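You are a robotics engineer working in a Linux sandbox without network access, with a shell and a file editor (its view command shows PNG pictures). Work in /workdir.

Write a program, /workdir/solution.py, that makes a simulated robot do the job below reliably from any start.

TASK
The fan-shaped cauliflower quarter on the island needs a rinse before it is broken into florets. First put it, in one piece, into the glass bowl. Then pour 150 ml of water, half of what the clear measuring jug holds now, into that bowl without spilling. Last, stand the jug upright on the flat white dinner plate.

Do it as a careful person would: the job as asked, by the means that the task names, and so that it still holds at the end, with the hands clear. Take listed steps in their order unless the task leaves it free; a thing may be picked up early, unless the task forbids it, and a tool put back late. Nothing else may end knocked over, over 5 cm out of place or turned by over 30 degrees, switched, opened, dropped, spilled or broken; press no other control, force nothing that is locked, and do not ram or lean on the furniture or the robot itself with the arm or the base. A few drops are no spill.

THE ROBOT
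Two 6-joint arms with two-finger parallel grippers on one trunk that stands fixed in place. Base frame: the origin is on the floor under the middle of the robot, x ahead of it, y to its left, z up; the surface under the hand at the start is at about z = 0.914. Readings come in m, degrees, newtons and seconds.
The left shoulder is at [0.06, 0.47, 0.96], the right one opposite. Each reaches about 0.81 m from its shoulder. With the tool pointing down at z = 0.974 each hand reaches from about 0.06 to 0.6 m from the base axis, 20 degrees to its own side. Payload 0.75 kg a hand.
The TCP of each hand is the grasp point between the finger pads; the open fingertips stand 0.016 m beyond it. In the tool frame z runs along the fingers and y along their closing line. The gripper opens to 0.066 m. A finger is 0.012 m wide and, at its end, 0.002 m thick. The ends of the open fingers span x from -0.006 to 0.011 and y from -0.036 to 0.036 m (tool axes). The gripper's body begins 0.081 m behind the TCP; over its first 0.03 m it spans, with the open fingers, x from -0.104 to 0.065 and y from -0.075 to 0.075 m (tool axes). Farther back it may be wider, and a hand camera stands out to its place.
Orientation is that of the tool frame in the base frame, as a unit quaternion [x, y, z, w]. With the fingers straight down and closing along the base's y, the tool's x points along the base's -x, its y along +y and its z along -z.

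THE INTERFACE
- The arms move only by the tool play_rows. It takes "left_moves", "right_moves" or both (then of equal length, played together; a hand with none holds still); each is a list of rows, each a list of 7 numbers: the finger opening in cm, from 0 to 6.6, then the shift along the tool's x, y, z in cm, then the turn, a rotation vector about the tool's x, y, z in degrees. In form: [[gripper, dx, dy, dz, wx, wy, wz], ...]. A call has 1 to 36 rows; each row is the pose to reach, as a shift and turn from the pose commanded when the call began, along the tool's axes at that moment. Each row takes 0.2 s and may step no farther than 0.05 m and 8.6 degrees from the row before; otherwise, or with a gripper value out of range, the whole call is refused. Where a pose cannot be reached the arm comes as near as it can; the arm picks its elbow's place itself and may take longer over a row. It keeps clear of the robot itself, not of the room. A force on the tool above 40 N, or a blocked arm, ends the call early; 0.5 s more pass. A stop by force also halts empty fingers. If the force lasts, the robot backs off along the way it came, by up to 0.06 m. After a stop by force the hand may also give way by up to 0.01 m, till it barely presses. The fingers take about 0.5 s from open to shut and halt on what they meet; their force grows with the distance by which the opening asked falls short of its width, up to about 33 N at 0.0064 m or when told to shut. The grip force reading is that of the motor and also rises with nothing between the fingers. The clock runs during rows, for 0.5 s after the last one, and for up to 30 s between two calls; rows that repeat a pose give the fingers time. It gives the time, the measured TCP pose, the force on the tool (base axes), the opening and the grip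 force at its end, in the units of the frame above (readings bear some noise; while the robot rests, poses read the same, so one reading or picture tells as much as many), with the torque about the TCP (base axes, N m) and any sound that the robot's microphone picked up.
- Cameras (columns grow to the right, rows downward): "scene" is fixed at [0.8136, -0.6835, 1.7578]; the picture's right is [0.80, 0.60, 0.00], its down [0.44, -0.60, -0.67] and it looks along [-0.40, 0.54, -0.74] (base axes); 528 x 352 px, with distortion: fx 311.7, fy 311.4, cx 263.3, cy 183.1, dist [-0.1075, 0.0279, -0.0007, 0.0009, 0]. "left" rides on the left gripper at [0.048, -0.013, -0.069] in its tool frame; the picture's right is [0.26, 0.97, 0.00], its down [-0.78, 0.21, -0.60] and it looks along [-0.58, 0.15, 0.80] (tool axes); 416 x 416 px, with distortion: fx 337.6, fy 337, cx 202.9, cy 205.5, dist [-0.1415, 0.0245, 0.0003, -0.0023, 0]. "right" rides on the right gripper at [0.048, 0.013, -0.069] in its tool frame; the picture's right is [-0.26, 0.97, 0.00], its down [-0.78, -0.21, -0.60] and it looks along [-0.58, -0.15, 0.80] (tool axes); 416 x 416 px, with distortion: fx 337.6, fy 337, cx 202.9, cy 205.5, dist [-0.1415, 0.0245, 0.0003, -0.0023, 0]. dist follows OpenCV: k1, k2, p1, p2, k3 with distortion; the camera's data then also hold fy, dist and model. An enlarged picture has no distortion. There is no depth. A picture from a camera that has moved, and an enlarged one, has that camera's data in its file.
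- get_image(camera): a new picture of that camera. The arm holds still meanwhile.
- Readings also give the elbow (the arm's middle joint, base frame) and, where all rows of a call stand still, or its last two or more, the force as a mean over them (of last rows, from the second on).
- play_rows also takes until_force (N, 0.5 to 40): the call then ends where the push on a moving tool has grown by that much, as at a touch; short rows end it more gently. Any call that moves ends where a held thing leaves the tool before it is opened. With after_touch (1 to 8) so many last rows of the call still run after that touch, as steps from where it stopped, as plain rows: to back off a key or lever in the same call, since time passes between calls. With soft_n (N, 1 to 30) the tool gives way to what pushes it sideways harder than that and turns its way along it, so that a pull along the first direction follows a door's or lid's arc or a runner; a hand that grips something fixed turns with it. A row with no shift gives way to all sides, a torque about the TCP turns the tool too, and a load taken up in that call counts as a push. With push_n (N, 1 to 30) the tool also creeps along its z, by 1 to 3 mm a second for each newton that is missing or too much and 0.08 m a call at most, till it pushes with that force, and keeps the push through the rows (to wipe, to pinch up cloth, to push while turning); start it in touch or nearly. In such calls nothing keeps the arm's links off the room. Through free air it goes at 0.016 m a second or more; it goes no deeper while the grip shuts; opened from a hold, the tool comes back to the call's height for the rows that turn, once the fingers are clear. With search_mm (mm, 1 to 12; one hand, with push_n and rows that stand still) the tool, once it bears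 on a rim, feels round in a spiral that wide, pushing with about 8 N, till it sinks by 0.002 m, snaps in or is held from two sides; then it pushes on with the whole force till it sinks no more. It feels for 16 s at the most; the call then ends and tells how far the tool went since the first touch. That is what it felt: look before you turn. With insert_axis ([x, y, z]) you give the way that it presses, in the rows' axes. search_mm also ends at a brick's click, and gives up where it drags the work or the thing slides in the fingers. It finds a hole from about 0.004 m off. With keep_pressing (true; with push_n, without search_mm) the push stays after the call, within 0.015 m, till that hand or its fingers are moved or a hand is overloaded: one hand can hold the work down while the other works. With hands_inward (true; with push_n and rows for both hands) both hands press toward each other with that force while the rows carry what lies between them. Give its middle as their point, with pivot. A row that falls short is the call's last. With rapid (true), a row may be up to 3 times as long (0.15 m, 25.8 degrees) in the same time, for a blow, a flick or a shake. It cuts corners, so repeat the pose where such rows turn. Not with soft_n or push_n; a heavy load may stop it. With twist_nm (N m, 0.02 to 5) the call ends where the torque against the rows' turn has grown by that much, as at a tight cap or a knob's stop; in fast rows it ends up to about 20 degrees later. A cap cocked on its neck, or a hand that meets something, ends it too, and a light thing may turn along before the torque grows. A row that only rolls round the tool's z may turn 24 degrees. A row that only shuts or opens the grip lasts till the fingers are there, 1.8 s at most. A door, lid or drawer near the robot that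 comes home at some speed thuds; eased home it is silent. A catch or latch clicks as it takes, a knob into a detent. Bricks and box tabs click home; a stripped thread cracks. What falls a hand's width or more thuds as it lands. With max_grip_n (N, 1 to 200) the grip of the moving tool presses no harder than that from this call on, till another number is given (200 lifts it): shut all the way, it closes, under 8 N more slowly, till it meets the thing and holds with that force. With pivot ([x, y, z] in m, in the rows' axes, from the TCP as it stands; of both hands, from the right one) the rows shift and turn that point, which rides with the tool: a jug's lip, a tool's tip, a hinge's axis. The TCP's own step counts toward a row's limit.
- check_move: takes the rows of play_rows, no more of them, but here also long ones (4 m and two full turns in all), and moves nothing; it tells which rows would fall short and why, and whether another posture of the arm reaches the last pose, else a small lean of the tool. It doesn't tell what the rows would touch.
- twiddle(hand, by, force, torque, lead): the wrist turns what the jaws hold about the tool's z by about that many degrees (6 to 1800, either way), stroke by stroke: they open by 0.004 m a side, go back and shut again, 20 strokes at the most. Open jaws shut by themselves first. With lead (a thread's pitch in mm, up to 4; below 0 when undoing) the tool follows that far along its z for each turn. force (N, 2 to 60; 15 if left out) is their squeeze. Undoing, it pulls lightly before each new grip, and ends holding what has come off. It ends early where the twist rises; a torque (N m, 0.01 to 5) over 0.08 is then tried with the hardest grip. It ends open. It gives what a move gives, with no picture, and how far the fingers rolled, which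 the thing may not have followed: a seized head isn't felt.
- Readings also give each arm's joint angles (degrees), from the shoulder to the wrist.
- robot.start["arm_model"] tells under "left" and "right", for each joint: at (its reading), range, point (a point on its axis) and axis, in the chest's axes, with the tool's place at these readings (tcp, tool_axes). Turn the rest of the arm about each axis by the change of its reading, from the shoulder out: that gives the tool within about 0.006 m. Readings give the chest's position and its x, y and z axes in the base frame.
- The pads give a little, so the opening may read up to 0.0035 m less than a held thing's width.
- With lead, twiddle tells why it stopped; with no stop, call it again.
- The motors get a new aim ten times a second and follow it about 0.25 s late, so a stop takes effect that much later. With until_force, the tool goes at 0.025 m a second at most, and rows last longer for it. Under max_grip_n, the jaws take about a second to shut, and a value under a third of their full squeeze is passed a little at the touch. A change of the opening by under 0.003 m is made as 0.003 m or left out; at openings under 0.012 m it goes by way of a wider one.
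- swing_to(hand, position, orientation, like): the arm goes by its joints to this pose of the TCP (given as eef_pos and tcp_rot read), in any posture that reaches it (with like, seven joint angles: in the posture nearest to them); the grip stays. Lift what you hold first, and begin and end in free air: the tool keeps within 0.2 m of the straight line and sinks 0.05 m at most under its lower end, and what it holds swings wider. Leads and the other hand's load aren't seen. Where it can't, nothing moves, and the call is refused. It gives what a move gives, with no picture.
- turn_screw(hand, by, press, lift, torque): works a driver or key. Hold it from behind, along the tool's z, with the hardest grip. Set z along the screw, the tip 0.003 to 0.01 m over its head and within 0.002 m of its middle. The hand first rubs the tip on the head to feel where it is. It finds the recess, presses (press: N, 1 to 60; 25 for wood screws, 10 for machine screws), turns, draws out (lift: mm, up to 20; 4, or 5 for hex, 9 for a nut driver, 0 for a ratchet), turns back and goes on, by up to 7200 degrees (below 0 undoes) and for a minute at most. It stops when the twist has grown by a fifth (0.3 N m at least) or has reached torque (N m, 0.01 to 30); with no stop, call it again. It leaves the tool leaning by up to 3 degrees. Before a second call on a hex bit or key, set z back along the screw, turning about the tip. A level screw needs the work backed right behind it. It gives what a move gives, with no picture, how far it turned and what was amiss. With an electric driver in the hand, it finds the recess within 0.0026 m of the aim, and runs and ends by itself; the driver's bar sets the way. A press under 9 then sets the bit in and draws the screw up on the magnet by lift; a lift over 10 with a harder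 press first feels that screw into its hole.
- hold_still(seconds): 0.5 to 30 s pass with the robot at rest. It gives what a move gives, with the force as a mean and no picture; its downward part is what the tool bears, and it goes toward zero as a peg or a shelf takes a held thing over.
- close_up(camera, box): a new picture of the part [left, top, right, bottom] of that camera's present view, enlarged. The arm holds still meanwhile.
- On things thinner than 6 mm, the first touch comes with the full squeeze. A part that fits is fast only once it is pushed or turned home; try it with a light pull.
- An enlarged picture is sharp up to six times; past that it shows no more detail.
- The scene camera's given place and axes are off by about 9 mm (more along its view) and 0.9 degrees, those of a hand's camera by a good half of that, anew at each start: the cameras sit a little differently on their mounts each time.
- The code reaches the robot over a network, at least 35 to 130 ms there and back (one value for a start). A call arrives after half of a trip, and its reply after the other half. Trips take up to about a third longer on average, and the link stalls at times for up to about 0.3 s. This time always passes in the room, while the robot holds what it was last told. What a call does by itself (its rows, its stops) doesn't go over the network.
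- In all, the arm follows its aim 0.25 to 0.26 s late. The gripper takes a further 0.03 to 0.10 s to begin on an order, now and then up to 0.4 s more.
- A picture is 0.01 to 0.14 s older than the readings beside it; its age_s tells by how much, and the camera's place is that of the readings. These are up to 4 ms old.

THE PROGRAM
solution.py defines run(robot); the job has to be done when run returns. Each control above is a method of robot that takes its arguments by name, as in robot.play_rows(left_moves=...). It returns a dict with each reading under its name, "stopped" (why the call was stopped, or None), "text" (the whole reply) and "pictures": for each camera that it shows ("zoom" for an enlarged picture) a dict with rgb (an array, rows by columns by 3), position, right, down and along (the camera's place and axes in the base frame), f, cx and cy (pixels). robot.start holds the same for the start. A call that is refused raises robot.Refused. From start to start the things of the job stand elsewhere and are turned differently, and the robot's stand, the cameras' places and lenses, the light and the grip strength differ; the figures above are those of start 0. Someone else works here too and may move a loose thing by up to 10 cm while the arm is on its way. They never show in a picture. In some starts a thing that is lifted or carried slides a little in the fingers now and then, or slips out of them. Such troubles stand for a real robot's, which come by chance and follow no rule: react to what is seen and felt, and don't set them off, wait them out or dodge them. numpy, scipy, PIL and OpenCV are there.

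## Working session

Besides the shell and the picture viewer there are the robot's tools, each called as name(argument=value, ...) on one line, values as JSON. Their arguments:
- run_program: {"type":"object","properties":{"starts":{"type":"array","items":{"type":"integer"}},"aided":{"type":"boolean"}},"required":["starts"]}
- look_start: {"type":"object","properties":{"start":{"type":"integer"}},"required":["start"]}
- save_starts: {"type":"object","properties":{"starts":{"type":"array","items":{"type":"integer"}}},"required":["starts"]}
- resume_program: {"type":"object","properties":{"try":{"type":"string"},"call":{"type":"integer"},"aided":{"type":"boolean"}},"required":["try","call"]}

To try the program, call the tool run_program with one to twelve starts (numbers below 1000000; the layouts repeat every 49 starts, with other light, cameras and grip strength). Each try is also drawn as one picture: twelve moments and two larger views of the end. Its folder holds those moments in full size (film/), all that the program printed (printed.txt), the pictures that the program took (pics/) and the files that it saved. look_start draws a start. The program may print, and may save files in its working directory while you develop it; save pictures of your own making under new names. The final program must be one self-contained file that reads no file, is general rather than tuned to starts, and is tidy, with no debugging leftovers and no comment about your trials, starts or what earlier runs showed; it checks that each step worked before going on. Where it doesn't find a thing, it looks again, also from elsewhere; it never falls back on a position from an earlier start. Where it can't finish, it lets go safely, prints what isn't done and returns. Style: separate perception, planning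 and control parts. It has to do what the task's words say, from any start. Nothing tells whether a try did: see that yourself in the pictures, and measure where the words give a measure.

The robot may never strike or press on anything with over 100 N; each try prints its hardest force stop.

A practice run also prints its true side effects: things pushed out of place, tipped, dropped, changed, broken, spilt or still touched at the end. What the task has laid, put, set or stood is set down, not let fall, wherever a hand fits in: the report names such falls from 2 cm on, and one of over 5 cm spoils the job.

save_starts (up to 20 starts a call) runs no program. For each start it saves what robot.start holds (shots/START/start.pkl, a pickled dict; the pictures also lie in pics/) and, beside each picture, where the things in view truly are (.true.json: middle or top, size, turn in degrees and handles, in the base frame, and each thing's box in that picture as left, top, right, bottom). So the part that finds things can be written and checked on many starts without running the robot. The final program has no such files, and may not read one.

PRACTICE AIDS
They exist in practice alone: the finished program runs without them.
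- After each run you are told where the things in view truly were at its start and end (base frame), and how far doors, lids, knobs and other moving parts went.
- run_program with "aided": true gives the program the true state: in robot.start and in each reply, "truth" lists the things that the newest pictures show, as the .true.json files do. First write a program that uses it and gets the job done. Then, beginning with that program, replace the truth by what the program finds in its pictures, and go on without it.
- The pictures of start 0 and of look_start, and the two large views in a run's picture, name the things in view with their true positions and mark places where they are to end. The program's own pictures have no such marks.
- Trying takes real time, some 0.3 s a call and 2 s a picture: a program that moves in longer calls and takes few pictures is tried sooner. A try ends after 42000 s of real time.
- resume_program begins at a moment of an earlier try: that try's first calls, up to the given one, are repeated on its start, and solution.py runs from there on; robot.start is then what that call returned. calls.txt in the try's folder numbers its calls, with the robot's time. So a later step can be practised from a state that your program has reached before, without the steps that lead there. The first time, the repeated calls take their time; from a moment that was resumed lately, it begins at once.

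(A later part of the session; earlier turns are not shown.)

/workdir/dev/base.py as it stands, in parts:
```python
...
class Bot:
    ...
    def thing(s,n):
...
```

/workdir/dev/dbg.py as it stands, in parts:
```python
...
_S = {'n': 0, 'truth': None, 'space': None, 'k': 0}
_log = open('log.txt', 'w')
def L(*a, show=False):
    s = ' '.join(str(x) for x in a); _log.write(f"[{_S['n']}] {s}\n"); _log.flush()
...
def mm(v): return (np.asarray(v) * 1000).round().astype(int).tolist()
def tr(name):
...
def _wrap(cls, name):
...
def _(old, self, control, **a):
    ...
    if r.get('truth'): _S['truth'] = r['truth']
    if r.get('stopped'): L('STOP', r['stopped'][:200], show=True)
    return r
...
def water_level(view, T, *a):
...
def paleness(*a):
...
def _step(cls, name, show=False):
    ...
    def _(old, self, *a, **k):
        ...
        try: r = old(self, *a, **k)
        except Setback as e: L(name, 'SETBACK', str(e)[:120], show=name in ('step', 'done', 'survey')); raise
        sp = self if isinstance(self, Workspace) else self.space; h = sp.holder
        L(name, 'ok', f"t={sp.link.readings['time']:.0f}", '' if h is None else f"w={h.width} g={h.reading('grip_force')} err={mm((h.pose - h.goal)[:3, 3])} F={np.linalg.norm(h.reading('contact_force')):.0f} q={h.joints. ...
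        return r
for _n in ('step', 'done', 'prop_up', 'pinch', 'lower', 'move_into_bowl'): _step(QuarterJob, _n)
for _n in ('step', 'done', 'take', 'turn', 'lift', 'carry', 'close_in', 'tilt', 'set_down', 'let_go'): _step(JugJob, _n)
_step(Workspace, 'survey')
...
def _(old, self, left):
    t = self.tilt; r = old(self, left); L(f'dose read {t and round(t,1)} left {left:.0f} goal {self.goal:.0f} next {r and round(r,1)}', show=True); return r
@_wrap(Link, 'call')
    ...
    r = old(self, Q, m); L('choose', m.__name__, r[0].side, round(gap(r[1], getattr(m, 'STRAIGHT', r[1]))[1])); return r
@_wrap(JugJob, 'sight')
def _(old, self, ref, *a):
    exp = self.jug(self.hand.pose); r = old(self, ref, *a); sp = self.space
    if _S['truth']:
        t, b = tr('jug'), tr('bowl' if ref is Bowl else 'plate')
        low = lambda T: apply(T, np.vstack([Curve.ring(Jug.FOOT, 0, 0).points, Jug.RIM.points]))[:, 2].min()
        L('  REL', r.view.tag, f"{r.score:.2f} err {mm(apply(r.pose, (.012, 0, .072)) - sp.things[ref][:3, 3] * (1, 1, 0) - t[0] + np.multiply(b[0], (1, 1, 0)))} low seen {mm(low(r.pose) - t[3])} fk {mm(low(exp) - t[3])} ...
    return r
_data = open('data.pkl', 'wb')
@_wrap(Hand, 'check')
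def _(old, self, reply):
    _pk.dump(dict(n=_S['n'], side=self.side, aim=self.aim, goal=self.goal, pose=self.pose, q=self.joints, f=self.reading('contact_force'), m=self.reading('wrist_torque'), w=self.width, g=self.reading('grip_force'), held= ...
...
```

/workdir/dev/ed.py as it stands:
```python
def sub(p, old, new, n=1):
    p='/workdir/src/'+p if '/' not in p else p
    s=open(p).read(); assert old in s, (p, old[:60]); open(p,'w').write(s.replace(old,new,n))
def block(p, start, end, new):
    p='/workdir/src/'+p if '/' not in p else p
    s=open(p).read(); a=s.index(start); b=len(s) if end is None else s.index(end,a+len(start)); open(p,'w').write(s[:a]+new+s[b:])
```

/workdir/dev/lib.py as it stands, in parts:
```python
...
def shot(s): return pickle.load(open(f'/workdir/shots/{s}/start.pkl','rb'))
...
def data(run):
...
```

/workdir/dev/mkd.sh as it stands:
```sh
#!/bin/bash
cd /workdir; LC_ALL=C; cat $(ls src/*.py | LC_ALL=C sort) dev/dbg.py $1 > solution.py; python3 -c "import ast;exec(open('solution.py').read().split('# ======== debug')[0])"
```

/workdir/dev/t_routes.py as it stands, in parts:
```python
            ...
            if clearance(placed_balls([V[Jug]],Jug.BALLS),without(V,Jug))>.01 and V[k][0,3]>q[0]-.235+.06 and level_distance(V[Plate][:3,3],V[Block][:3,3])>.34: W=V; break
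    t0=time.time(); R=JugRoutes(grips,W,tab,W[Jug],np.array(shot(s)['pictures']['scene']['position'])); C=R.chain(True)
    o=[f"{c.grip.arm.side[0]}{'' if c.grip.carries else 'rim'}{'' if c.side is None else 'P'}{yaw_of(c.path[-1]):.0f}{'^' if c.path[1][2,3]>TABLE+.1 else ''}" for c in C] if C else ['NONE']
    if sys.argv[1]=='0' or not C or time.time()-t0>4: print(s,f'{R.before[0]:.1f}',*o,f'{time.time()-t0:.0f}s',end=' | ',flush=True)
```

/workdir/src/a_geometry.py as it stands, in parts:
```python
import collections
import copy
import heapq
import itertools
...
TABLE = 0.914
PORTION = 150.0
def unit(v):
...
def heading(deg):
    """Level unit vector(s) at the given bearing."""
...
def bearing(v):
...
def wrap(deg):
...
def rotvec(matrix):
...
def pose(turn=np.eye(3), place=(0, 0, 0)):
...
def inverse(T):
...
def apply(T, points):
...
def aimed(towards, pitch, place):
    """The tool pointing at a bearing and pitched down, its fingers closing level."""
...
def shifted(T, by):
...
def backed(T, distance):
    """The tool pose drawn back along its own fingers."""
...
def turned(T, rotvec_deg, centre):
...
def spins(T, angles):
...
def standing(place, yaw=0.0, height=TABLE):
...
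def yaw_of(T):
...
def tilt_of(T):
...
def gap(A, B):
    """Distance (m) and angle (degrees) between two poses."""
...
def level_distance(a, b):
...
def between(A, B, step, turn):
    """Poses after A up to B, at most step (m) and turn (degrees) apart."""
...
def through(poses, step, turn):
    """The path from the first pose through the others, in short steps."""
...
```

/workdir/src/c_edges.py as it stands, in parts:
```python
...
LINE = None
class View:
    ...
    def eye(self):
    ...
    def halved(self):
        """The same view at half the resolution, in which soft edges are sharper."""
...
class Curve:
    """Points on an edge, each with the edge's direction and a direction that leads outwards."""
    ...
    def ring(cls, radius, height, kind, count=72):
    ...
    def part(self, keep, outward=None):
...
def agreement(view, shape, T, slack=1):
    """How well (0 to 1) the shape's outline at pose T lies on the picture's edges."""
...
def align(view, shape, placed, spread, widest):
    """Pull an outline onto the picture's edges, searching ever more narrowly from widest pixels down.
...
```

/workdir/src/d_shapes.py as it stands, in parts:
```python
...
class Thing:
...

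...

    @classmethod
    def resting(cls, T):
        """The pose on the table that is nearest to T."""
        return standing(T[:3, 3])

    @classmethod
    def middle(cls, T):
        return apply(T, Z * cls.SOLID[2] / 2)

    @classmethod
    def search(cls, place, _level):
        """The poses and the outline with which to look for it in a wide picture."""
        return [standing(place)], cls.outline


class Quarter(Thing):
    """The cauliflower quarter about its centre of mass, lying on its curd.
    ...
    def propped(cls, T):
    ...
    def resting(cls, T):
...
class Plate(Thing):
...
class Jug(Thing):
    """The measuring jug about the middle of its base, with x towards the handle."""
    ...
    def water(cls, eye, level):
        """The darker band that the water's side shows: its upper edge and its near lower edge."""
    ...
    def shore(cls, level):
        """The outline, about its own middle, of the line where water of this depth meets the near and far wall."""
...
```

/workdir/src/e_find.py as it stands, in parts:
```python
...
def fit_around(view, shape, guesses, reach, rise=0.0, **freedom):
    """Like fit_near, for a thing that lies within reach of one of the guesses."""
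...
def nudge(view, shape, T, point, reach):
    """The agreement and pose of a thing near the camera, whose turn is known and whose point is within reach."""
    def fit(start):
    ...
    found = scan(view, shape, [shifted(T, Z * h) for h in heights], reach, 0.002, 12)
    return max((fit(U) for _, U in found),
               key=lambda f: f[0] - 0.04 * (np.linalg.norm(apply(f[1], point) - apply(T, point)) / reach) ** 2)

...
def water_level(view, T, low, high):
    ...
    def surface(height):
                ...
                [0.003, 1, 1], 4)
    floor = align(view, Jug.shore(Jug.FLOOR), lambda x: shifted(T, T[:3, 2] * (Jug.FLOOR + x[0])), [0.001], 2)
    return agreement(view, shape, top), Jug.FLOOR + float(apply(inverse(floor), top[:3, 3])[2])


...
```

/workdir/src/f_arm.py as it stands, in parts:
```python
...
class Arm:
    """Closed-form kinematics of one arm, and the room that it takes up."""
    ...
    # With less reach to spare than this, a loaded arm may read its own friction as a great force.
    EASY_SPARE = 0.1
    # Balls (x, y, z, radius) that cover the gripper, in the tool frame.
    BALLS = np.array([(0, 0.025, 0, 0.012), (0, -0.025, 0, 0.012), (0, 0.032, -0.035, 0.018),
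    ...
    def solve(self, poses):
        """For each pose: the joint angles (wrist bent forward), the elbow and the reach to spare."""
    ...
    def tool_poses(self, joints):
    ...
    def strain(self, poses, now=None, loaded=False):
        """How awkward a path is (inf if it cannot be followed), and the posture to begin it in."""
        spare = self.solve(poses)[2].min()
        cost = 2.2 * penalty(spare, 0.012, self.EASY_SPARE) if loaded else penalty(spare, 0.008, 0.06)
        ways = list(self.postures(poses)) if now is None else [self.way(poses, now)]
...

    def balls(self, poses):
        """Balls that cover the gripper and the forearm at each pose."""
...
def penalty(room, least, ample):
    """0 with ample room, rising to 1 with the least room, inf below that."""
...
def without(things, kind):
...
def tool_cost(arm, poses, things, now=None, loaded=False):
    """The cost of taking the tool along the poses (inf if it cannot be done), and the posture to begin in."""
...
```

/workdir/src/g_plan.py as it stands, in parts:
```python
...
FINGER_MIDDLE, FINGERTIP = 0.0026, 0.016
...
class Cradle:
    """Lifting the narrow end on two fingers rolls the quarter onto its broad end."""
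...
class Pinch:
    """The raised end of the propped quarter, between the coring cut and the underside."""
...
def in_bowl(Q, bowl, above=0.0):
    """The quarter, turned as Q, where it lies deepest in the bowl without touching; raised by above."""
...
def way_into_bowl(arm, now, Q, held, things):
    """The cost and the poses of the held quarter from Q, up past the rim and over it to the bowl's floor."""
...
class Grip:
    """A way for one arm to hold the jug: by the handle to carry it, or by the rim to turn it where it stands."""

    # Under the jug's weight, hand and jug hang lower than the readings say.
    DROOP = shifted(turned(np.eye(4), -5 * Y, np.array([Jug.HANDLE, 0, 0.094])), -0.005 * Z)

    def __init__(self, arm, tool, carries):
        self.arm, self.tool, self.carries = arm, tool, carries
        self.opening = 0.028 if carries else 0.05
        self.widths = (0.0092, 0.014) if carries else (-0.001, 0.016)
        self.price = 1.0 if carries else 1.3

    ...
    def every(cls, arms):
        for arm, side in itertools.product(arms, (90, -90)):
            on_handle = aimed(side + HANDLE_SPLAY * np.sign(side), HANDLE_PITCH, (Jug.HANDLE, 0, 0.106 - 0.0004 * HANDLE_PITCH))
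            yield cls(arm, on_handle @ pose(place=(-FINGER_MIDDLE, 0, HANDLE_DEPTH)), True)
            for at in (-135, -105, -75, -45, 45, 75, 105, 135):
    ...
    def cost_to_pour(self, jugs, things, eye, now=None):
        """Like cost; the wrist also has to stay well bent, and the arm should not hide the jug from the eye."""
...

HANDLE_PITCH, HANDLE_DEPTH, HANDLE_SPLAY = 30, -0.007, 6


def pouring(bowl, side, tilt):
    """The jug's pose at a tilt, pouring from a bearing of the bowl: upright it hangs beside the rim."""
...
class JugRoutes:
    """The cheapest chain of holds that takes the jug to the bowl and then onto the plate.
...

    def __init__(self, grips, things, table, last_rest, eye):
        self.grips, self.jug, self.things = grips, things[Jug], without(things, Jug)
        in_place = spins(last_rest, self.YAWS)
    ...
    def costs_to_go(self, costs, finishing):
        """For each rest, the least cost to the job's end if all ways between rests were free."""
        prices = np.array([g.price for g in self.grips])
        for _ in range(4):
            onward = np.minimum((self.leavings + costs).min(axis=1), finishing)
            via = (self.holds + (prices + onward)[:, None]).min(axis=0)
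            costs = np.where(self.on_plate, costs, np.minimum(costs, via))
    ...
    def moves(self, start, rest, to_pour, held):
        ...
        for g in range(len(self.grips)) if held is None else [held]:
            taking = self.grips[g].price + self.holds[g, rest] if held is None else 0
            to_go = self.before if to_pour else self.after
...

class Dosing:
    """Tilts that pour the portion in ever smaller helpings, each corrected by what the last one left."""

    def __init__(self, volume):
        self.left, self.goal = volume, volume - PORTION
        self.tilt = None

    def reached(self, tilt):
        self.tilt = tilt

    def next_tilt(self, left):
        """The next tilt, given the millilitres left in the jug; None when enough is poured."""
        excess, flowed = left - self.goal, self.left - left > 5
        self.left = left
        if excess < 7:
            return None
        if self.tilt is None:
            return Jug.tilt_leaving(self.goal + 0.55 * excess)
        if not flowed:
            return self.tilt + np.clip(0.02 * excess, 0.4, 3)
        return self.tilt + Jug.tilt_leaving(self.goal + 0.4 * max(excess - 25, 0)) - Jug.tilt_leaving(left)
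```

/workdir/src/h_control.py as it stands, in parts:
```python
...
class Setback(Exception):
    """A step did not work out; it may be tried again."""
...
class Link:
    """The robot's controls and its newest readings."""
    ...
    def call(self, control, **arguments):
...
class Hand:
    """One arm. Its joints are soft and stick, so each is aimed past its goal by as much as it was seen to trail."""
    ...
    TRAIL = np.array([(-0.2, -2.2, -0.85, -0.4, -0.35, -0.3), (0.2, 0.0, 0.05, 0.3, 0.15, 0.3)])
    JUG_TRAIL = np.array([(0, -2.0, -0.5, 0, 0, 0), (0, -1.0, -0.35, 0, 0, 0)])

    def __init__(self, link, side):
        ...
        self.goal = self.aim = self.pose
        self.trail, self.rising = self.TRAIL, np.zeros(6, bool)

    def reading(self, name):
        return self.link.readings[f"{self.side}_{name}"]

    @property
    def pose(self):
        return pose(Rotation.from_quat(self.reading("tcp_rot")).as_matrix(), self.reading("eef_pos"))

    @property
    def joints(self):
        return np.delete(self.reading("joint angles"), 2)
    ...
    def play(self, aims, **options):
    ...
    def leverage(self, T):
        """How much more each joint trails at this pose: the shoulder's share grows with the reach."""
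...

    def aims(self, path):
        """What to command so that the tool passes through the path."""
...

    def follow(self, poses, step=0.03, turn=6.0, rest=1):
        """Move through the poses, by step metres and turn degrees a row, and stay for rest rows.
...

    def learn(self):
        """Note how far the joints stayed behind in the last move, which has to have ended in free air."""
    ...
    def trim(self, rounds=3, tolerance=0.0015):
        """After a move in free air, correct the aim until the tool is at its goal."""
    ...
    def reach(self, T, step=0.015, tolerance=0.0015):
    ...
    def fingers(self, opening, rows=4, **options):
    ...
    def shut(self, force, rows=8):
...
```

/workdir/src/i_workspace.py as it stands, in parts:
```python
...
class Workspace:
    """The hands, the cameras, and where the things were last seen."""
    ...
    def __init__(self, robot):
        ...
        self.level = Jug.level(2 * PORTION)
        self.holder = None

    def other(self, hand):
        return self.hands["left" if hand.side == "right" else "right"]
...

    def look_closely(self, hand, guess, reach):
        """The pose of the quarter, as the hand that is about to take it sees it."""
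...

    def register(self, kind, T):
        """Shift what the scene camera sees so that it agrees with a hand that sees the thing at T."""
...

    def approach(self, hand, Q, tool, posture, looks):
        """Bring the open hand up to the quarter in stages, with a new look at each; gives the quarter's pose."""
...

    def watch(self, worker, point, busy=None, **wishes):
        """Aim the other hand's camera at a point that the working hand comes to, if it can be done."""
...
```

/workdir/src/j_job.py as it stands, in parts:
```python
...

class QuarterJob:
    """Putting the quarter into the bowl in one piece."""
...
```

View /workdir/view/a.png

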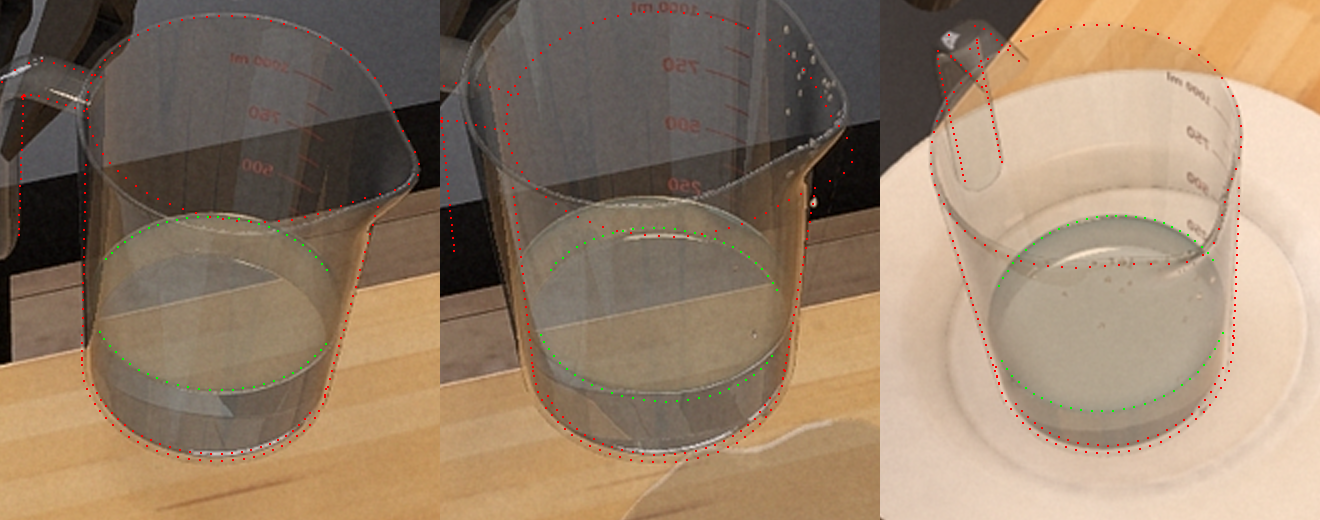

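```bash
cd /workdir; cat > /tmp/e.py <<'E'
exec(open('/workdir/dev/ed.py').read())
sub('a_geometry.py','import collections\n','import collections\nimport contextlib\n')
# shapes
block('d_shapes.py','''    @classmethod
    def walls(''','''    @classmethod
    def outline(cls, eye):
        return [cls.RIM] + cls.walls''','''    @classmethod
    def bottom(cls, eye):
        """The near edges of the base and of the floor inside; the far ones are bent by the water."""
        rings = Curve.ring(cls.FOOT, 0.001, LINE), Curve.ring(cls.BORE, cls.FLOOR, LINE)
        return [ring.part(ring.outward @ unit(eye * (1, 1, 0)) > least) for ring, least in zip(rings, (0, 0.35))]

    @classmethod
    def walls(cls, eye):
        slope = (cls.TOP - cls.FOOT) / cls.HEIGHT
        aside = np.degrees(np.arccos(np.clip((cls.FOOT + slope * eye[2]) / np.hypot(*eye[:2]), -1, 1)))
        return cls.bottom(eye) + [Curve.through([heading(bearing(eye) + s * aside) * (cls.FOOT + slope * z) + Z * z
                                                 for z in (0, 0.115)], Z * 0.05, LINE, 0.005) for s in (-1, 1)]

''')
block('d_shapes.py','''    @classmethod
    def volume(''',None,'''    @classmethod
    def volume(cls, level):
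        """The millilitres in the upright jug at this height of the water's surface."""
        depth = level - cls.FLOOR
        return float(np.pi * (cls.BORE + cls.FLARE * depth / 2) ** 2 * depth * 1e6)

    @classmethod
    def level(cls, volume):
        levels = np.linspace(cls.FLOOR, cls.HEIGHT, 50)
        return float(np.interp(volume, [cls.volume(h) for h in levels], levels))


''')
sub('e_find.py','''    floor = align(view, Jug.shore(Jug.FLOOR), lambda x: shifted(T, T[:3, 2] * (Jug.FLOOR + x[0])), [0.001], 2)
    return agreement(view, shape, top), Jug.FLOOR + float(apply(inverse(floor), top[:3, 3])[2])
''','''    base = align(view, Jug.bottom, lambda x: shifted(T, T[:3, 2] * x[0]), [0.001], 2)
    return agreement(view, shape, top), float(apply(inverse(base), top[:3, 3])[2])
''')
sub('e_find.py','''    return max((fit(U) for _, U in found),
''','''    return max((fit(U) for _, U in found + [(0, T)]),
''')
sub('f_arm.py','cost = 2.2 * penalty(spare, 0.012, self.EASY_SPARE) if loaded','cost = 4 * penalty(spare, 0.025, self.EASY_SPARE) if loaded')
sub('f_arm.py','EASY_SPARE = 0.1\n','EASY_SPARE = 0.12\n')
block('g_plan.py','class Dosing:',None,'''class Dosing:
    """Tilts that pour the portion in a few helpings, each corrected by what the last one left."""

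    # The jug keeps this many millilitres at this tilt, and so many fewer for each further degree.
    KEEPS, AT_TILT, PER_DEGREE = 220.0, 64.0, 15.0
    TOLERANCE = 8.0

    def __init__(self, volume):
        self.left, self.goal = volume, volume - PORTION
        self.tilt = None

    def start_over(self):
        """Forget the last tilt, as the jug is held in another way."""
        self.tilt = None

    def next_tilt(self, left):
        """The next tilt, given the millilitres left in the jug; None when enough is poured."""
        excess, flowed = left - self.goal, self.left - left > 12
        self.left = left
        if excess < self.TOLERANCE:
            return None
        if self.tilt is None:
            self.tilt = self.AT_TILT + (self.KEEPS - self.goal - 35) / self.PER_DEGREE
        elif flowed:
            self.tilt += min(excess, 0.5 * excess + 18) / self.PER_DEGREE
        else:
            self.tilt += np.clip(0.5 * excess / self.PER_DEGREE, 0.5, 3.0)
        return self.tilt


''')
sub('g_plan.py','''        self.widths = (0.0092, 0.014) if carries else (-0.001, 0.016)
''','')
sub('g_plan.py','''    def __init__(self, arm, tool, carries):''','''    # Behind their pads the fingers are hollow, so the opening tells by how much they reach too far past the handle.
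    WIDTHS, TOO_DEEP = (0.003, 0.006, 0.0085, 0.0092), (0.024, 0.018, 0.013, 0.01)
    PITCH, DEPTH, SPLAY = 30, -0.007, 6

    def __init__(self, arm, tool, carries):''')
sub('g_plan.py','''            on_handle = aimed(side + HANDLE_SPLAY * np.sign(side), HANDLE_PITCH, (Jug.HANDLE, 0, 0.106 - 0.0004 * HANDLE_PITCH))
            yield cls(arm, on_handle @ pose(place=(-FINGER_MIDDLE, 0, HANDLE_DEPTH)), True)''','''            on_handle = aimed(side + cls.SPLAY * np.sign(side), cls.PITCH, cls.ON_HANDLE)
            yield cls(arm, on_handle @ pose(place=(-FINGER_MIDDLE, 0, cls.DEPTH)), True)''')
sub('g_plan.py','''

HANDLE_PITCH, HANDLE_DEPTH, HANDLE_SPLAY = 30, -0.007, 6
''','')
sub('g_plan.py','''    # Under the jug's weight, hand and jug hang lower than the readings say.
    DROOP = shifted(turned(np.eye(4), -5 * Y, np.array([Jug.HANDLE, 0, 0.094])), -0.005 * Z)''','''    ON_HANDLE = np.array([Jug.HANDLE, 0, 0.094])
    # Under the jug's weight, hand and jug hang lower than the readings say.
    DROOP = shifted(turned(np.eye(4), -6 * Y, ON_HANDLE), -0.004 * Z)''')

# hand
sub('h_control.py','''        self.trail, self.rising = self.TRAIL, np.zeros(6, bool)
''','''        self.trail, self.rising = self.TRAIL, np.zeros(6, bool)
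        self.track, self.unloaded = [], None
''')
block('h_control.py','''    @property
    def stretched(''','    def balls(','')
block('h_control.py','    def follow(','    def learn(','''    def paced(self, path, creep):
        """The path in shorter steps where the arm is stretched, as its friction reads like a great force there."""
        easy = Arm.EASY_SPARE if self.unloaded is not None or creep else Arm.EASY_SPARE / 2
        steps = np.interp(self.arm.solve(path)[2] / easy, (0.55, 0.8, 1), (0.002, 0.007, 0.03)) / (1 + creep)
        return [T for A, B, step in zip([self.goal] + path, path, steps) for T in between(A, B, step, 8.0)]

    def follow(self, poses, step=0.03, turn=6.0, rest=1):
        """Move through the poses, by step metres and turn degrees a row, and stay for rest rows.

        Where a stretched arm is halted by its own friction, it goes on more slowly.
        """
        path = through([self.goal] + poses, step, turn)[1:]
        for creep in range(4):
            path = self.paced(path, creep)
            aims, self.goal = self.aims(path), poses[-1]
            try:
                self.play(aims + aims[-1:] * rest)
                return self.track.extend(path)
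            except Halt as halt:
                passed = int(np.argmin([np.dot(gap(T, self.pose), (1, 0.002)) for T in path]))
                self.track.extend(path[:passed])
                path = path[passed:]
                if creep == 3 or "force" not in str(halt) or self.arm.solve([self.pose])[2][0] > Arm.EASY_SPARE:
                    raise

    def load(self, trail):
        """Begin to carry something under which the joints trail by this much more."""
        self.track, self.unloaded, self.trail = [self.goal], self.trail, self.trail + trail

    def unload(self):
        if self.unloaded is not None:
            self.trail, self.unloaded = self.unloaded, None

''')
sub('h_control.py','''    @property
    def parked(''','''    @property
    def loaded(self):
        return self.unloaded is not None

    @property
    def parked(''')
sub('h_control.py','if self.unloaded is not None or creep else','if self.loaded or creep else')
sub('h_control.py','''        if self.unloaded is not None:
            self.trail''','''        if self.loaded:
            self.trail''')

# workspace
sub('i_workspace.py','''        self.holder = None

''','''
    @property
    def holder(self):
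        return next((hand for hand in self.hands.values() if hand.loaded), None)

''')
block('j_job.py','class QuarterJob:',None,'''class Job:
    """A part of the task, done in steps; after a setback, what is held goes back and the step begins anew."""

    TRIES = 12

    def __init__(self, space):
        self.space = space
        self.hand = None
        self.setbacks = collections.Counter()

    def complete(self):
        for left in reversed(range(self.TRIES)):
            try:
                if self.done():
                    return True
                if left:
                    self.step()
            except Setback as setback:
                print(f"Setback: {setback}.")
                if not self.recover():
                    break
        return False

    def recover(self):
        """Bring both hands home, empty; False if what is held could not be put down."""
        hand = self.hand
        if hand is not None:
            self.setbacks[self.method()] += 1
            for _ in range(3):
                if hand.loaded and self.holding():
                    with contextlib.suppress(Setback):
                        way, hand.track = hand.track[::-1], hand.track[:1]
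                        hand.follow(way, step=0.012, rest=3)
                        hand.unload()
                    hand.track = way[::-1][:1 + int(np.argmin([gap(T, hand.pose)[0] for T in way[::-1]]))]
            if hand.loaded and self.holding():
                return False
            with contextlib.suppress(Setback):
                self.let_go()
        self.hand = None
        for hand in self.space.hands.values():
            with contextlib.suppress(Setback):
                hand.fingers(Hand.WIDE, 2)
                self.space.park(hand)
        return True

    def withdraw(self, opening, away):
        """Open the working hand this far, take it to a pose clear of the thing, and bring both hands home."""
        hand = self.hand
        hand.fingers(opening, 5)
        hand.unload()
        hand.follow([away], step=0.01)
        hand.fingers(Hand.WIDE, 2)
        self.hand = None
        for free in (hand, self.space.other(hand)):
            self.space.park(free)


class QuarterJob(Job):
    """Putting the quarter into the bowl in one piece."""

    FAILURE = "the cauliflower quarter is not in the bowl"
    RELEASE_HEIGHT = 0.007

    def done(self):
        space = self.space
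        bowl = space.locate(Bowl)
        centre = bowl[:3, 3] + Z * 0.055
        inside = paleness(space.cameras.view("scene", centre, 0.17), centre, 0.04) > 0.6
        if inside:
            space.things.pop(Quarter, None)
        return inside

    def method(self):
        return self.hand

    def holding(self):
        return self.hand.width > Pinch.WIDTHS[0] - 0.008

    def let_go(self):
        self.withdraw(Hand.WIDE, backed(self.hand.goal, 0.08))

    def step(self):
        Q = self.space.locate(Quarter)
        if Quarter.propped(Q):
            self.move_into_bowl(Q)
        else:
            self.prop_up(Q)

    def choose_hand(self, Q, method):
        """The hand, its pose on the quarter and its posture that suit the method best."""
        options = []
        for hand, (price, tool) in itertools.product(self.space.hands.values(), method.tools()):
            path = [Q @ tool @ pose(place=look) for look in method.LOOKS] + [Q @ tool]
            cost, posture = tool_cost(hand.arm, path, without(self.space.things, Quarter))
            if method is Pinch and np.isfinite(cost):
                cost += way_into_bowl(hand.arm, posture, Q, tool, self.space.things)[0]
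            options.append((cost + price + 0.5 * self.setbacks[hand], hand, tool, posture))
        cost, *choice = min(options, key=lambda option: option[0])
        if not np.isfinite(cost):
            raise Setback("no hand can get at the quarter's narrow end")
        return choice

    def approach(self, hand, Q, tool, posture, looks):
        """Bring the open hand up to the quarter in stages, with a new look at each; gives the quarter's pose."""
        space = self.space
        space.travel(hand, Q @ tool @ pose(place=looks[0]), posture)
        self.hand = hand
        for stage, look in enumerate(looks):
            hand.reach(Q @ tool @ pose(place=look), tolerance=0.005)
            score, Q = fit_around(space.cameras.view(hand.side), Quarter.outline, spins(Q, (0, -10, 10)),
                                  0.02 if stage else 0.04, lean=4.0)
            if score < space.ENOUGH:
                raise Setback("the quarter is not where it was")
            if stage == 0:
                space.register(Quarter, Q)
            if not np.isfinite(hand.arm.strain([Q @ tool], hand.joints)[0]):
                raise Setback("the quarter is out of reach")
        return Q

    def prop_up(self, Q):
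        hand, tool, posture = self.choose_hand(Q, Cradle)
        Q = self.approach(hand, Q, tool, posture, Cradle.LOOKS)
        path, away = Cradle.path(Q)
        hand.opening = Cradle.OPENING
        hand.reach(backed(path[0], 0.012))
        hand.follow(path, step=0.006, rest=2)
        hand.trim(tolerance=0.004)
        self.space.things[Quarter] = Quarter.resting(Q @ pose(Quarter.PROPPED, Cradle.ROLLS_BY))
        self.withdraw(Cradle.OPENING, away)

    def pinch(self, hand, Q, tool, posture):
        Q = self.approach(hand, Q, tool, posture, Pinch.LOOKS)
        hand.opening = Pinch.OPENING
        hand.follow([backed(Q @ tool, 0.003)], step=0.006, rest=0)
        hand.reach(Q @ tool)
        hand.shut(2.0)
        if not Pinch.WIDTHS[0] < hand.width < Pinch.WIDTHS[1]:
            raise Setback("the fingers did not meet the quarter's narrow end")
        hand.shut(Pinch.FORCE, 5)
        return Q

    def move_into_bowl(self, Q):
        space = self.space
        hand, tool, posture = self.choose_hand(Q, Pinch)
        ends = [Q @ tool, in_bowl(Q, space.things[Bowl], 0.12) @ tool]
        space.watch(hand, space.things[Bowl][:3, 3] + Z * 0.1, hand.arm.balls(ends))
        Q = self.pinch(hand, Q, tool, posture)
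        held = inverse(Q) @ hand.goal
        space.recheck(Bowl)
        cost, way = way_into_bowl(hand.arm, hand.joints, Q, held, space.things)
        if not np.isfinite(cost):
            raise Setback("there is no way from the quarter to the bowl")
        hand.load(0.0)
        hand.follow([way[1] @ held], step=0.004, rest=0)
        hand.follow([way[2] @ held], step=0.008)
        hand.trim(1)
        hand.follow([way[3] @ held], step=0.015, turn=4)
        hand.trim()
        for above in (0.03, self.RELEASE_HEIGHT):
            self.lower(held, above)
        del space.things[Quarter]
        self.let_go()

    def lower(self, held, above):
        """Centre the held quarter over the bowl, then lower it to this height above its resting place."""
        space, hand = self.space, self.hand
        for _ in range(3):
            if not self.holding():
                raise Setback("the quarter slipped out")
            Q = space.relate(Quarter, hand.pose @ inverse(held), Bowl, ("hand", "scene", 1)).pose
            shift = (in_bowl(Q, space.things[Bowl], above) - Q)[:3, 3]
            hand.reach(shifted(hand.pose, shift * (1, 1, 0)), 0.008)
            if np.linalg.norm(shift[:2]) < 0.02:
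                return hand.reach(shifted(hand.goal, Z * shift[2]), 0.006)
        raise Setback("the quarter does not come over the bowl")


class JugJob(Job):
    """Pouring the portion into the bowl and standing the jug on the plate.

    For a jug at J the hand reads J @ held, shifted by offset.
    """

    def __init__(self, space):
        super().__init__(space)
        self.grips = list(Grip.every([hand.arm for hand in space.hands.values()]))
        self.dosing = None
        self.poured = False
        self.last_rest = self.grip = self.held = self.offset = None

    def done(self):
        if not self.poured:
            return False
        jug, plate = (self.space.locate(kind) for kind in (Jug, Plate))
        return level_distance(jug[:3, 3], plate[:3, 3]) < Plate.FLOOR_RADIUS - Jug.FOOT + 0.01

    def method(self):
        return self.grip

    def holding(self):
        return self.hand.width > Grip.WIDTHS[0]

    def let_go(self):
        self.withdraw(self.grip.opening, self.grip.away(self.hand.goal, 0.075))

    def tool(self, J):
        return shifted(J @ self.held, self.offset)

    def jug(self, tool):
        return shifted(tool, -self.offset) @ inverse(self.held)

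    def plan(self, grip=None, now=None):
        """The next Carry, in this grip and from this posture if they are given."""
        space = self.space
        prices = [g.price + 0.7 * self.setbacks[g] for g in self.grips]
        routes = JugRoutes(self.grips, prices, space.things, space.table, self.last_rest, space.cameras.scene[:3, 3])
        chain = routes.chain(not self.poured, grip, now)
        if chain is None:
            raise Setback("no way was found to move the jug")
        return chain[0]

    def step(self):
        space = self.space
        for kind in (Bowl, Plate, Jug):
            self.last_rest = space.locate(kind)
        carry = self.take(self.plan())
        if not carry.grip.carries:
            return self.turn(carry)
        self.lift()
        while carry.side is not None:
            self.carry(carry.path[1:])
            self.pour(carry.side)
            space.things[Jug] = self.jug(self.hand.goal)
            space.recheck(Plate)
            carry = self.plan(self.grip, self.hand.joints)
        self.carry(carry.path[1:-1])
        self.set_down(carry.path[-1])

    def inspect(self, hand, carry):
        """Look at the jug with the hand that is to take it; gives its pose as that hand has to take it.

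        The jug is known to stand upright, so its seeming lean and turn are the error of the wrist's readings.
        """
        space = self.space
        known = space.things[Jug]
        space.stand_off(hand, apply(known, (0.045, 0, 0.08)), 0.27, like=carry.posture)
        view = space.cameras.view(hand.side)
        score, seen = fit_around(view, space.outline(Jug), spins(known, (0, -4, 4)), 0.05, spin=0.7)
        if score < space.ENOUGH + 0.1:
            raise Setback("the jug is not where it was")
        J, place = turned(seen, rotvec(known @ inverse(seen)), hand.pose[:3, 3]), carry.grip.tool[:3, 3]
        space.register(Jug, J)
        return shifted(seen, apply(J, place) - apply(seen, place))

    def close_in(self, J):
        """Look at the jug at about J from just before the hold; gives the tool's pose in the hold."""
        space, hand, grip = self.space, self.hand, self.grip
        for distance in (0.075, 0.06):
            hand.reach(grip.away(J @ grip.tool, distance), tolerance=0.004)
            view = space.cameras.view(hand.side).halved()
            score, seen = nudge(view, space.outline(Jug), J, grip.tool[:3, 3], 0.025)
            if score > space.ENOUGH + 0.03:
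                return seen @ grip.tool
        if grip.carries:
            raise Setback("the jug's handle is not to be seen")
        return J @ grip.tool

    def width_at(self, tool):
        """Shut the fingers with the tool at this pose; gives their opening."""
        hand = self.hand
        hand.fingers(self.grip.opening, 3)
        hand.reach(tool, 0.008)
        hand.shut(200.0 if self.grip.carries else 15.0)
        return hand.width

    def feel_for_handle(self, tool):
        """Reach ever farther until the handle is felt behind the pads; gives the pose that holds it between them."""
        for beyond in (0.011, 0.019, 0.027):
            width = self.width_at(self.grip.away(tool, -beyond))
            if Grip.WIDTHS[0] < width < Grip.WIDTHS[-1]:
                return self.grip.away(tool, np.interp(width, Grip.WIDTHS, Grip.TOO_DEEP) - beyond)
            if not Grip.WIDTHS[0] < width < 0.014:
                break
        raise Setback("the fingers missed the handle")

    def take(self, carry):
        space, grip = self.space, carry.grip
        hand = space.hands[grip.arm.side]
        space.park(space.other(hand))
        J = self.inspect(hand, carry)
        self.last_rest = space.things[Jug]
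        carry = self.plan(grip, carry.posture)
        ready = grip.away(J @ grip.tool, 0.085)
        space.travel(hand, ready, hand.arm.way([ready], carry.posture)[0])
        self.hand, self.grip = hand, grip
        tool = self.close_in(J)
        hand.opening = grip.opening
        hand.reach(grip.away(tool, 0.035))
        if grip.carries:
            tool = self.feel_for_handle(tool)
        if not (Grip.WIDTHS[-2] if grip.carries else -0.001) < self.width_at(tool) < 0.014:
            raise Setback("the fingers do not hold the jug well")
        self.offset = (tool - self.last_rest @ grip.tool)[:3, 3]
        self.held = inverse(self.last_rest) @ shifted(tool, -self.offset)
        return carry

    def turn(self, carry):
        self.hand.follow([self.tool(shifted(J, Z * 0.003)) for J in carry.path], step=0.008, turn=3, rest=2)
        self.space.things[Jug] = carry.path[-1]
        self.let_go()

    def lift(self):
        self.held = inverse(Grip.DROOP) @ self.held
        self.hand.load(Hand.JUG_TRAIL)
        self.hand.follow([self.tool(shifted(self.last_rest, Z * 0.065))], step=0.007)
        self.hand.trim()

    def carry(self, path):
        self.hand.follow([self.tool(path[0])], step=0.012)
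        self.hand.trim(1)
        self.hand.follow([self.tool(J) for J in path], step=0.014, turn=4, rest=2)
        self.hand.trim()

    def sight(self, reference):
        """See how the jug hangs in the hand and where it is from the reference thing.

        Its height is better known from the arm than from its size in the picture.
        """
        if not self.holding():
            raise Setback("the jug slipped out")
        tool = self.hand.pose
        expected = self.jug(tool)
        seen = self.space.relate(Jug, expected, reference, ("scene", 0, 1))
        middle = Jug.middle(seen.pose)
        ray = middle - seen.view.eye
        J = shifted(seen.pose, ray * (apply(expected, self.held[:3, 3]) - apply(seen.pose, self.held[:3, 3]))[2] / ray[2])
        self.offset = tool[:3, 3] - apply(J, self.held[:3, 3])
        return seen, inverse(J) @ shifted(tool, -self.offset)

    def measure(self, seen):
        """The millilitres in the upright jug."""
        space = self.space
        score, level = water_level(seen.view, seen.pose, 0.009, space.level + (0.003 if self.dosing else 0.015))
        if score < space.SURE:
            raise Setback("the water's level is not to be seen")
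        space.level = level
        return Jug.volume(level)

    def pour(self, side):
        for helping in range(8):
            seen, held = self.sight(Bowl)
            left = self.measure(seen)
            self.dosing = self.dosing or Dosing(left)
            if helping == 0 or gap(held, self.held)[1] > 8:
                self.held = held
                self.dosing.start_over()
            tilt = self.dosing.next_tilt(left)
            if tilt is None:
                self.poured, self.held = True, held
                return self.space.park(self.space.other(self.hand))
            side = self.best_side(side, tilt)
            self.tilt(side, tilt)
        raise Setback("the water does not come out")

    def best_side(self, side, tilt):
        """The side, near the given one, from which the jug as it is held pours most easily."""
        space = self.space
        grip = Grip(self.grip.arm, self.held, True)
        things = {kind: shifted(T, self.offset) for kind, T in without(space.things, Jug).items()}

        def cost(other):
            jugs = [pouring(things[Bowl], other, t) for t in np.linspace(0, tilt + 2, 7)]
            return 0.04 * abs(other - side) + grip.cost_to_pour(jugs, things, space.cameras.scene[:3, 3], self.hand.joints)

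        best = min(side + np.arange(-30, 31, 5), key=cost)
        if not np.isfinite(cost(best)):
            raise Setback("the arm cannot tilt the jug here")
        return best

    def tilt(self, side, tilt):
        """Tilt the jug over the bowl, let it run out and right it again."""
        space, hand = self.space, self.hand

        def tools(angles):
            return [self.tool(pouring(space.things[Bowl], side, t)) for t in angles]

        hand.follow(tools([0]), step=0.01, turn=3, rest=0)
        upright = len(hand.track)
        hand.follow(tools(np.arange(3, 49, 3)))
        hand.trim()
        hand.follow(tools(np.linspace(48, tilt, 20)), rest=4)
        space.link.call("hold_still", seconds=4)
        hand.follow(tools([*np.arange(tilt, 0, -3), 0]), rest=4)
        del hand.track[upright:]
        hand.trim()

    def set_down(self, J):
        space, hand = self.space, self.hand
        hand.reach(self.tool(shifted(J, Z * 0.05)), 0.008)
        if J[2, 3] > TABLE + Plate.FLOOR / 2:
            space.things[Jug] = J
            self.held = self.sight(Plate)[1]
            J = standing(space.things[Plate][:3, 3], yaw_of(self.jug(hand.pose)), J[2, 3])
            hand.reach(self.tool(shifted(J, Z * 0.05)), 0.008)
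        hand.follow([self.tool(J)], step=0.005, rest=0)
        hand.unload()
        hand.follow([self.tool(shifted(J, -Z * 0.004) @ Grip.DROOP)], step=0.004, turn=1, rest=3)
        space.things[Jug] = Jug.resting(J)
        self.let_go()


def run(robot):
    space = Workspace(robot)
    try:
        space.survey()
    except Setback as setback:
        return print(f"Nothing is done: {setback}.")
    if not QuarterJob(space).complete():
        return print("Not done: the quarter is not in the bowl, no water is poured and the jug is not on the plate.")
    jug = JugJob(space)
    if not jug.complete():
        print("Not done: " + ("" if jug.poured else "the portion is not poured and ") + "the jug is not on the plate.")
''')
sub('j_job.py','''    FAILURE = "the cauliflower quarter is not in the bowl"\n''','')
block('i_workspace.py','    def look_closely(','    def register(','')
block('i_workspace.py','    def approach(','    def watch(','')
sub('g_plan.py','def __init__(self, grips, things, table, last_rest, eye):\n        self.grips, self.jug, self.things = grips, things[Jug], without(things, Jug)','def __init__(self, grips, prices, things, table, last_rest, eye):\n        self.grips, self.prices, self.jug, self.things = grips, np.array(prices), things[Jug], without(things, Jug)')
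sub('g_plan.py','        prices = np.array([g.price for g in self.grips])\n','')
sub('g_plan.py','(prices + onward)','(self.prices + onward)')
sub('g_plan.py','self.grips[g].price + self.holds','self.prices[g] + self.holds')
sub('/workdir/dev/t_routes.py','JugRoutes(grips,W','JugRoutes(grips,[g.price for g in grips],W')
sub('/workdir/dev/t_routes.py',"""for c in C] if C""","""+(f"({c.grip.arm.solve([J@c.grip.tool for J in c.path+([] if c.side is None else [pouring(W[Bowl],c.side,t) for t in R.TILTS])])[2].min()*1000:.0f})" if c.grip.carries else '') for c in C] if C""")

f='/workdir/dev/dbg.py'
block(f,"@_wrap(JugJob, 'sight')","_data = open",'''@_wrap(JugJob, 'sight')
def _(old, self, ref):
    exp = self.jug(self.hand.pose); r, held = old(self, ref); sp = self.space; J = shifted(self.hand.pose, -self.offset) @ inverse(held)
    if _S['truth']:
        t, b = tr('jug'), tr('bowl' if ref is Bowl else 'plate')
        L('  REL', r.view.tag, f"{r.score:.2f} err {mm(apply(J, (.012, 0, .072)) - sp.things[ref][:3, 3] * (1, 1, 0) - t[0] + np.multiply(b[0], (1, 1, 0)))} slide {mm((J - r.pose)[2, 3])} yaw {wrap(yaw_of(J) - t[1]):.0f} tilt {tilt_of(J):.1f}/{t[2]} chg {rotvec(inverse(exp) @ J).round(1).tolist()} off {mm(self.offset)} w {self.hand.width}")
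    return r, held
@_wrap(JugJob, 'width_at')
def _(old, self, tool):
    r = old(self, tool); L('  width', r, tr('jug')); return r
''')
sub(f,"for _n in ('step', 'done', 'prop_up', 'pinch', 'lower', 'move_into_bowl')","for _n in ('step', 'done', 'prop_up', 'pinch', 'lower', 'move_into_bowl', 'recover')")
sub(f,"'set_down', 'let_go')","'set_down', 'let_go', 'recover')")
sub(f,"show=name in ('step', 'done', 'survey')","show=False")
sub(f,"h = sp.holder\n","h = sp.holder or getattr(self, 'hand', None)\n")
sub(f,"L(f'dose read {t and round(t,1)} left {left:.0f} goal {self.goal:.0f} next {r and round(r,1)}', show=True)","L(f'left {left:.0f} goal {self.goal:.0f} next {r and round(r,1)}', show=True)")
sub(f,"L('STOP', r['stopped'][:200], show=True)","L('STOP', r['stopped'][:200]); print(_S['n'], r['stopped'][11:70])")
E
python3 /tmp/e.py && cat > dev/x3.py <<'E'
def run(robot):
    _S['truth'] = robot.start.get('truth')
    try:
        space = Workspace(robot); space.survey(); job = JugJob(space); job.TRIES = 8; print(job.complete())
    except Exception: L(_tb.format_exc()); L(_tb.format_exc().strip().split('\n')[-1][:150], show=True)
E
dev/mkd.sh dev/x3.py; python3 dev/t_routes.py 0
```

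```text
0 5.0 rrim122 r-178(127) lP-135(108) l-178(108) r180(229) 1s | 1 4.9 lrim156 r-150(119) lP-150(150) l-150(150) r-165(119) 1s | 2 5.3 rrim-69 rrim-159 lP-135(108) l-150(136) r-165(169) 1s | 3 3.8 rrim-169 lP-150(109) l-150(127) r165(222) 1s | 4 4.4 rrim-167 lP-150(90) l-165(115) r165(264) 1s | 5 4.7 r-135(109) r-178(138) lP-150(116) l180(133) r165(283) 1s | 6 3.4 r-165(123) lP-135(122) l-150(131) r-165(129) 1s | 7 3.8 rrim173 lP-150(145) l-150(127) r165(222) 1s | 8 5.5 rrim128 r180(111) lP-135(96) l-165(119) r180(126) 1s | 9 3.9 r-165(142) lP-135(106) l-165(106) r180(196) 1s | 10 6.9 lrim-69 rrim-144 lP-135(96) l-150(142) r-165(119) 1s | 11 4.1 r180(115) lP-150(95) l180(95) r150(260) 1s | 12 5.6 rrim-50 rrim-155 lP-150(85) l-150(127) r165(222) 1s | 13 3.4 r-150(146) lP-135(113) l-135(118) r-165(112) 1s | 14 11.5 NONE 1s | 15 3.5 r-168(103) lP-135(142) l-150(122) r-165(145) 1s | 16 6.3 rrim-52 r-120(161) r-150(125) lP-150(124) l-150(124) r180(195) 1s | 17 4.0 lrim-128 lP-120(115) l-165(131) r-165(111) 1s | 18 5.0 r-100(108) rrim-160 lP-135(113) l-165(150) r180(113) 1s | 19 4.8 rrim119 r180(123) lP-135(127) l-150(129) r180(115) 1s | 20 5.4 rrim159 rP165^(35) r165(125) 1s | 21 5.5 rrim-72 rrim-147 lP-135(108) l-150(145) r-165(129) 0s | 22 2.8 lP-135(123) l-150(122) r-165(145) 1s | 23 5.3 r-135(152) r180(137) lP-150(109) l180(112) r150(255) 1s | 24 3.7 lP-135(59) l-165(154) r-165(116) 1s | 25 3.8 rrim165 lP-135(99) l-165(145) r-165(119) 1s | 26 3.8 rrim-180 lP-150(135) l-165(141) r180(267) 1s | 27 5.3 rrim135 r165(142) lP-135(82) l-150(100) r-165(115) 0s | 28 4.8 r180(225) lP-150(89) l180(89) r165(233) 1s | 29 4.0 r180(145) lP-165(114) l-150(127) r165(222) 1s | 30 2.9 lP-120(115) l-165(115) r-165(115) 1s | 31 5.3 rrim-38 rrim-158 lP-135(122) l-150(124) r180(188) 1s |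 32 5.6 lrim94 lrim169 lP-135(114) l-176(158) r180(147) 1s | 33 3.7 lrim-124 lP-135(127) l-135(138) r-150(112) 1s | 34 6.3 rrim-49 r-120(90) lP-135(66) l-135(113) r-165(114) 1s | 35 4.6 r-135(145) r-150(148) lP-135(117) l-150(117) r165(190) 1s | 36 3.6 rrim-136 lP-135(148) l-136(148) r180(112) 1s | 37 3.6 r180(130) lP-135(96) l-165(119) r180(126) 1s | 38 4.8 lrim-108 lrim-123 lP-120(113) l-168(115) r-165(118) 0s | 39 3.7 rrim-150 lP-135(146) l-150(146) r-165(179) 1s | 40 2.7 lP-150(90) l-150(116) r165(216) 0s | 41 6.8 rrim135 r-165(82) lP-135(96) l-165(119) r180(114) 0s | 42 4.8 rrim101 r180(105) lP-135(109) l-150(141) r180(111) 1s | 43 4.8 r-165(67) lP-135(96) l-165(96) r-165(147) 0s | 44 2.5 lP-135(119) l-135(119) r180(133) 1s | 45 5.1 rrim94 rrim169 lP-135(141) l-150(150) r-165(129) 1s | 46 3.8 lrim-135 lP-135(97) l-150(112) r-165(131) 1s | 47 4.2 lP-135(77) l-168(106) r180(111) 1s | 48 5.3 lrim-57 lrim-132 lP-135(110) l-150(117) r180(124) 1s | 
```

```bash
cd /workdir; cat > /tmp/e.py <<'E'
exec(open('/workdir/dev/ed.py').read())
block('h_control.py','    def aims(','    def follow(','''    def aims(self, path, careful):
        """What to command so that the tool passes through the path.

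        When a stretched arm lifts one of shoulder and elbow and lowers the other, their friction reads
        as a great force on the tool. There they move in turn.
        """
        passed, *way = self.arm.way([self.pose] + path, self.joints)
        aims = []
        for T, joints, spare in zip(path, way, self.arm.solve(path)[2]):
            moves, lifted = np.abs(joints - passed) > 0.06, np.minimum(joints, passed)
            self.rising, passed = np.where(moves, joints > passed, self.rising), np.where(moves, joints, passed)
            stages = [(joints, self.rising)]
            if self.rising[1] != self.rising[2] and spare < 0.5 * careful:
                stages = [(np.where(self.LIFTING, stage, joints), np.where(self.LIFTING, lowering, self.rising))
                          for stage, lowering in ((lifted, False), (lifted, False), (joints, True), (joints, True))]
            for stage, self.rising in stages:
                aims.append(stage + np.choose(self.rising, self.trail) * self.leverage(T))
        return through([self.aim] + self.arm.tool_poses(aims), 0.048, 8.4)[1:]

    def paced(self, path, careful):
        """The path in shorter steps where the arm is stretched."""
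        steps = np.interp(self.arm.solve(path)[2] / careful, (0.55, 0.8, 1), (0.003, 0.007, 0.03))
        return [T for A, B, step in zip([self.goal] + path, path, steps) for T in between(A, B, step, 8.0)]

''')
sub('h_control.py','''        for creep in range(4):
            path = self.paced(path, creep)
            aims, self.goal = self.aims(path), poses[-1]
''','''        for halts in range(4):
            careful = Arm.EASY_SPARE * (2.0 if halts else 1.0 if self.loaded else 0.5)
            path = self.paced(path, careful)
            aims, self.goal = self.aims(path, careful), poses[-1]
''')
sub('h_control.py','if creep == 3 or','if halts == 3 or')
sub('h_control.py','it goes on more slowly.','it goes on with more care.')
sub('h_control.py','''    JUG_TRAIL =''','''    LIFTING = np.array([False, True, True, False, False, False])
    JUG_TRAIL =''')
sub('f_arm.py','4 * penalty(spare, 0.025,','3 * penalty(spare, 0.012,')
E
python3 /tmp/e.py; python3 - <<'E'
exec(open('dev/lib.py').read())
st=shot(6); D=data('028_start6'); d=[x for x in D if x['n']==26][0]
open('dev/x5.py','w').write(f'''
_AM={ {k:st[k] for k in ('arm_model','chest position')} !r}
def run(robot):
    link=Link(robot)
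    for k,v in _AM.items(): link.readings.setdefault(k,v)
    h=Hand(link,'left'); h.opening=0; h.aim=np.array({d['aim'].tolist()}); h.goal=np.array({d['goal'].tolist()}); h.trail=np.array({d['trail'].tolist()}); h.load(0)
    class Sp: holder=h; hands={{'left':h}}
    _S['space']=Sp
    A=h.goal; inward=-unit((A[:3,3]-h.arm.shoulder)*(1,1,0))
    for d in (.06,-.03,.06,-.042,.1):
        try: h.follow([shifted(A,inward*d)],.014); s='ok'; h.trim()
        except Halt as e: s=str(e)[:18]
        print(d,s,h.joints.round(),np.round(h.reading('contact_force')),mm((h.pose-h.goal)[:3,3]),mm(h.arm.solve([h.goal])[2]),link.readings['time'],h.width)
''')
E
dev/mkd.sh dev/x5.py
```

```text
(no output)
```

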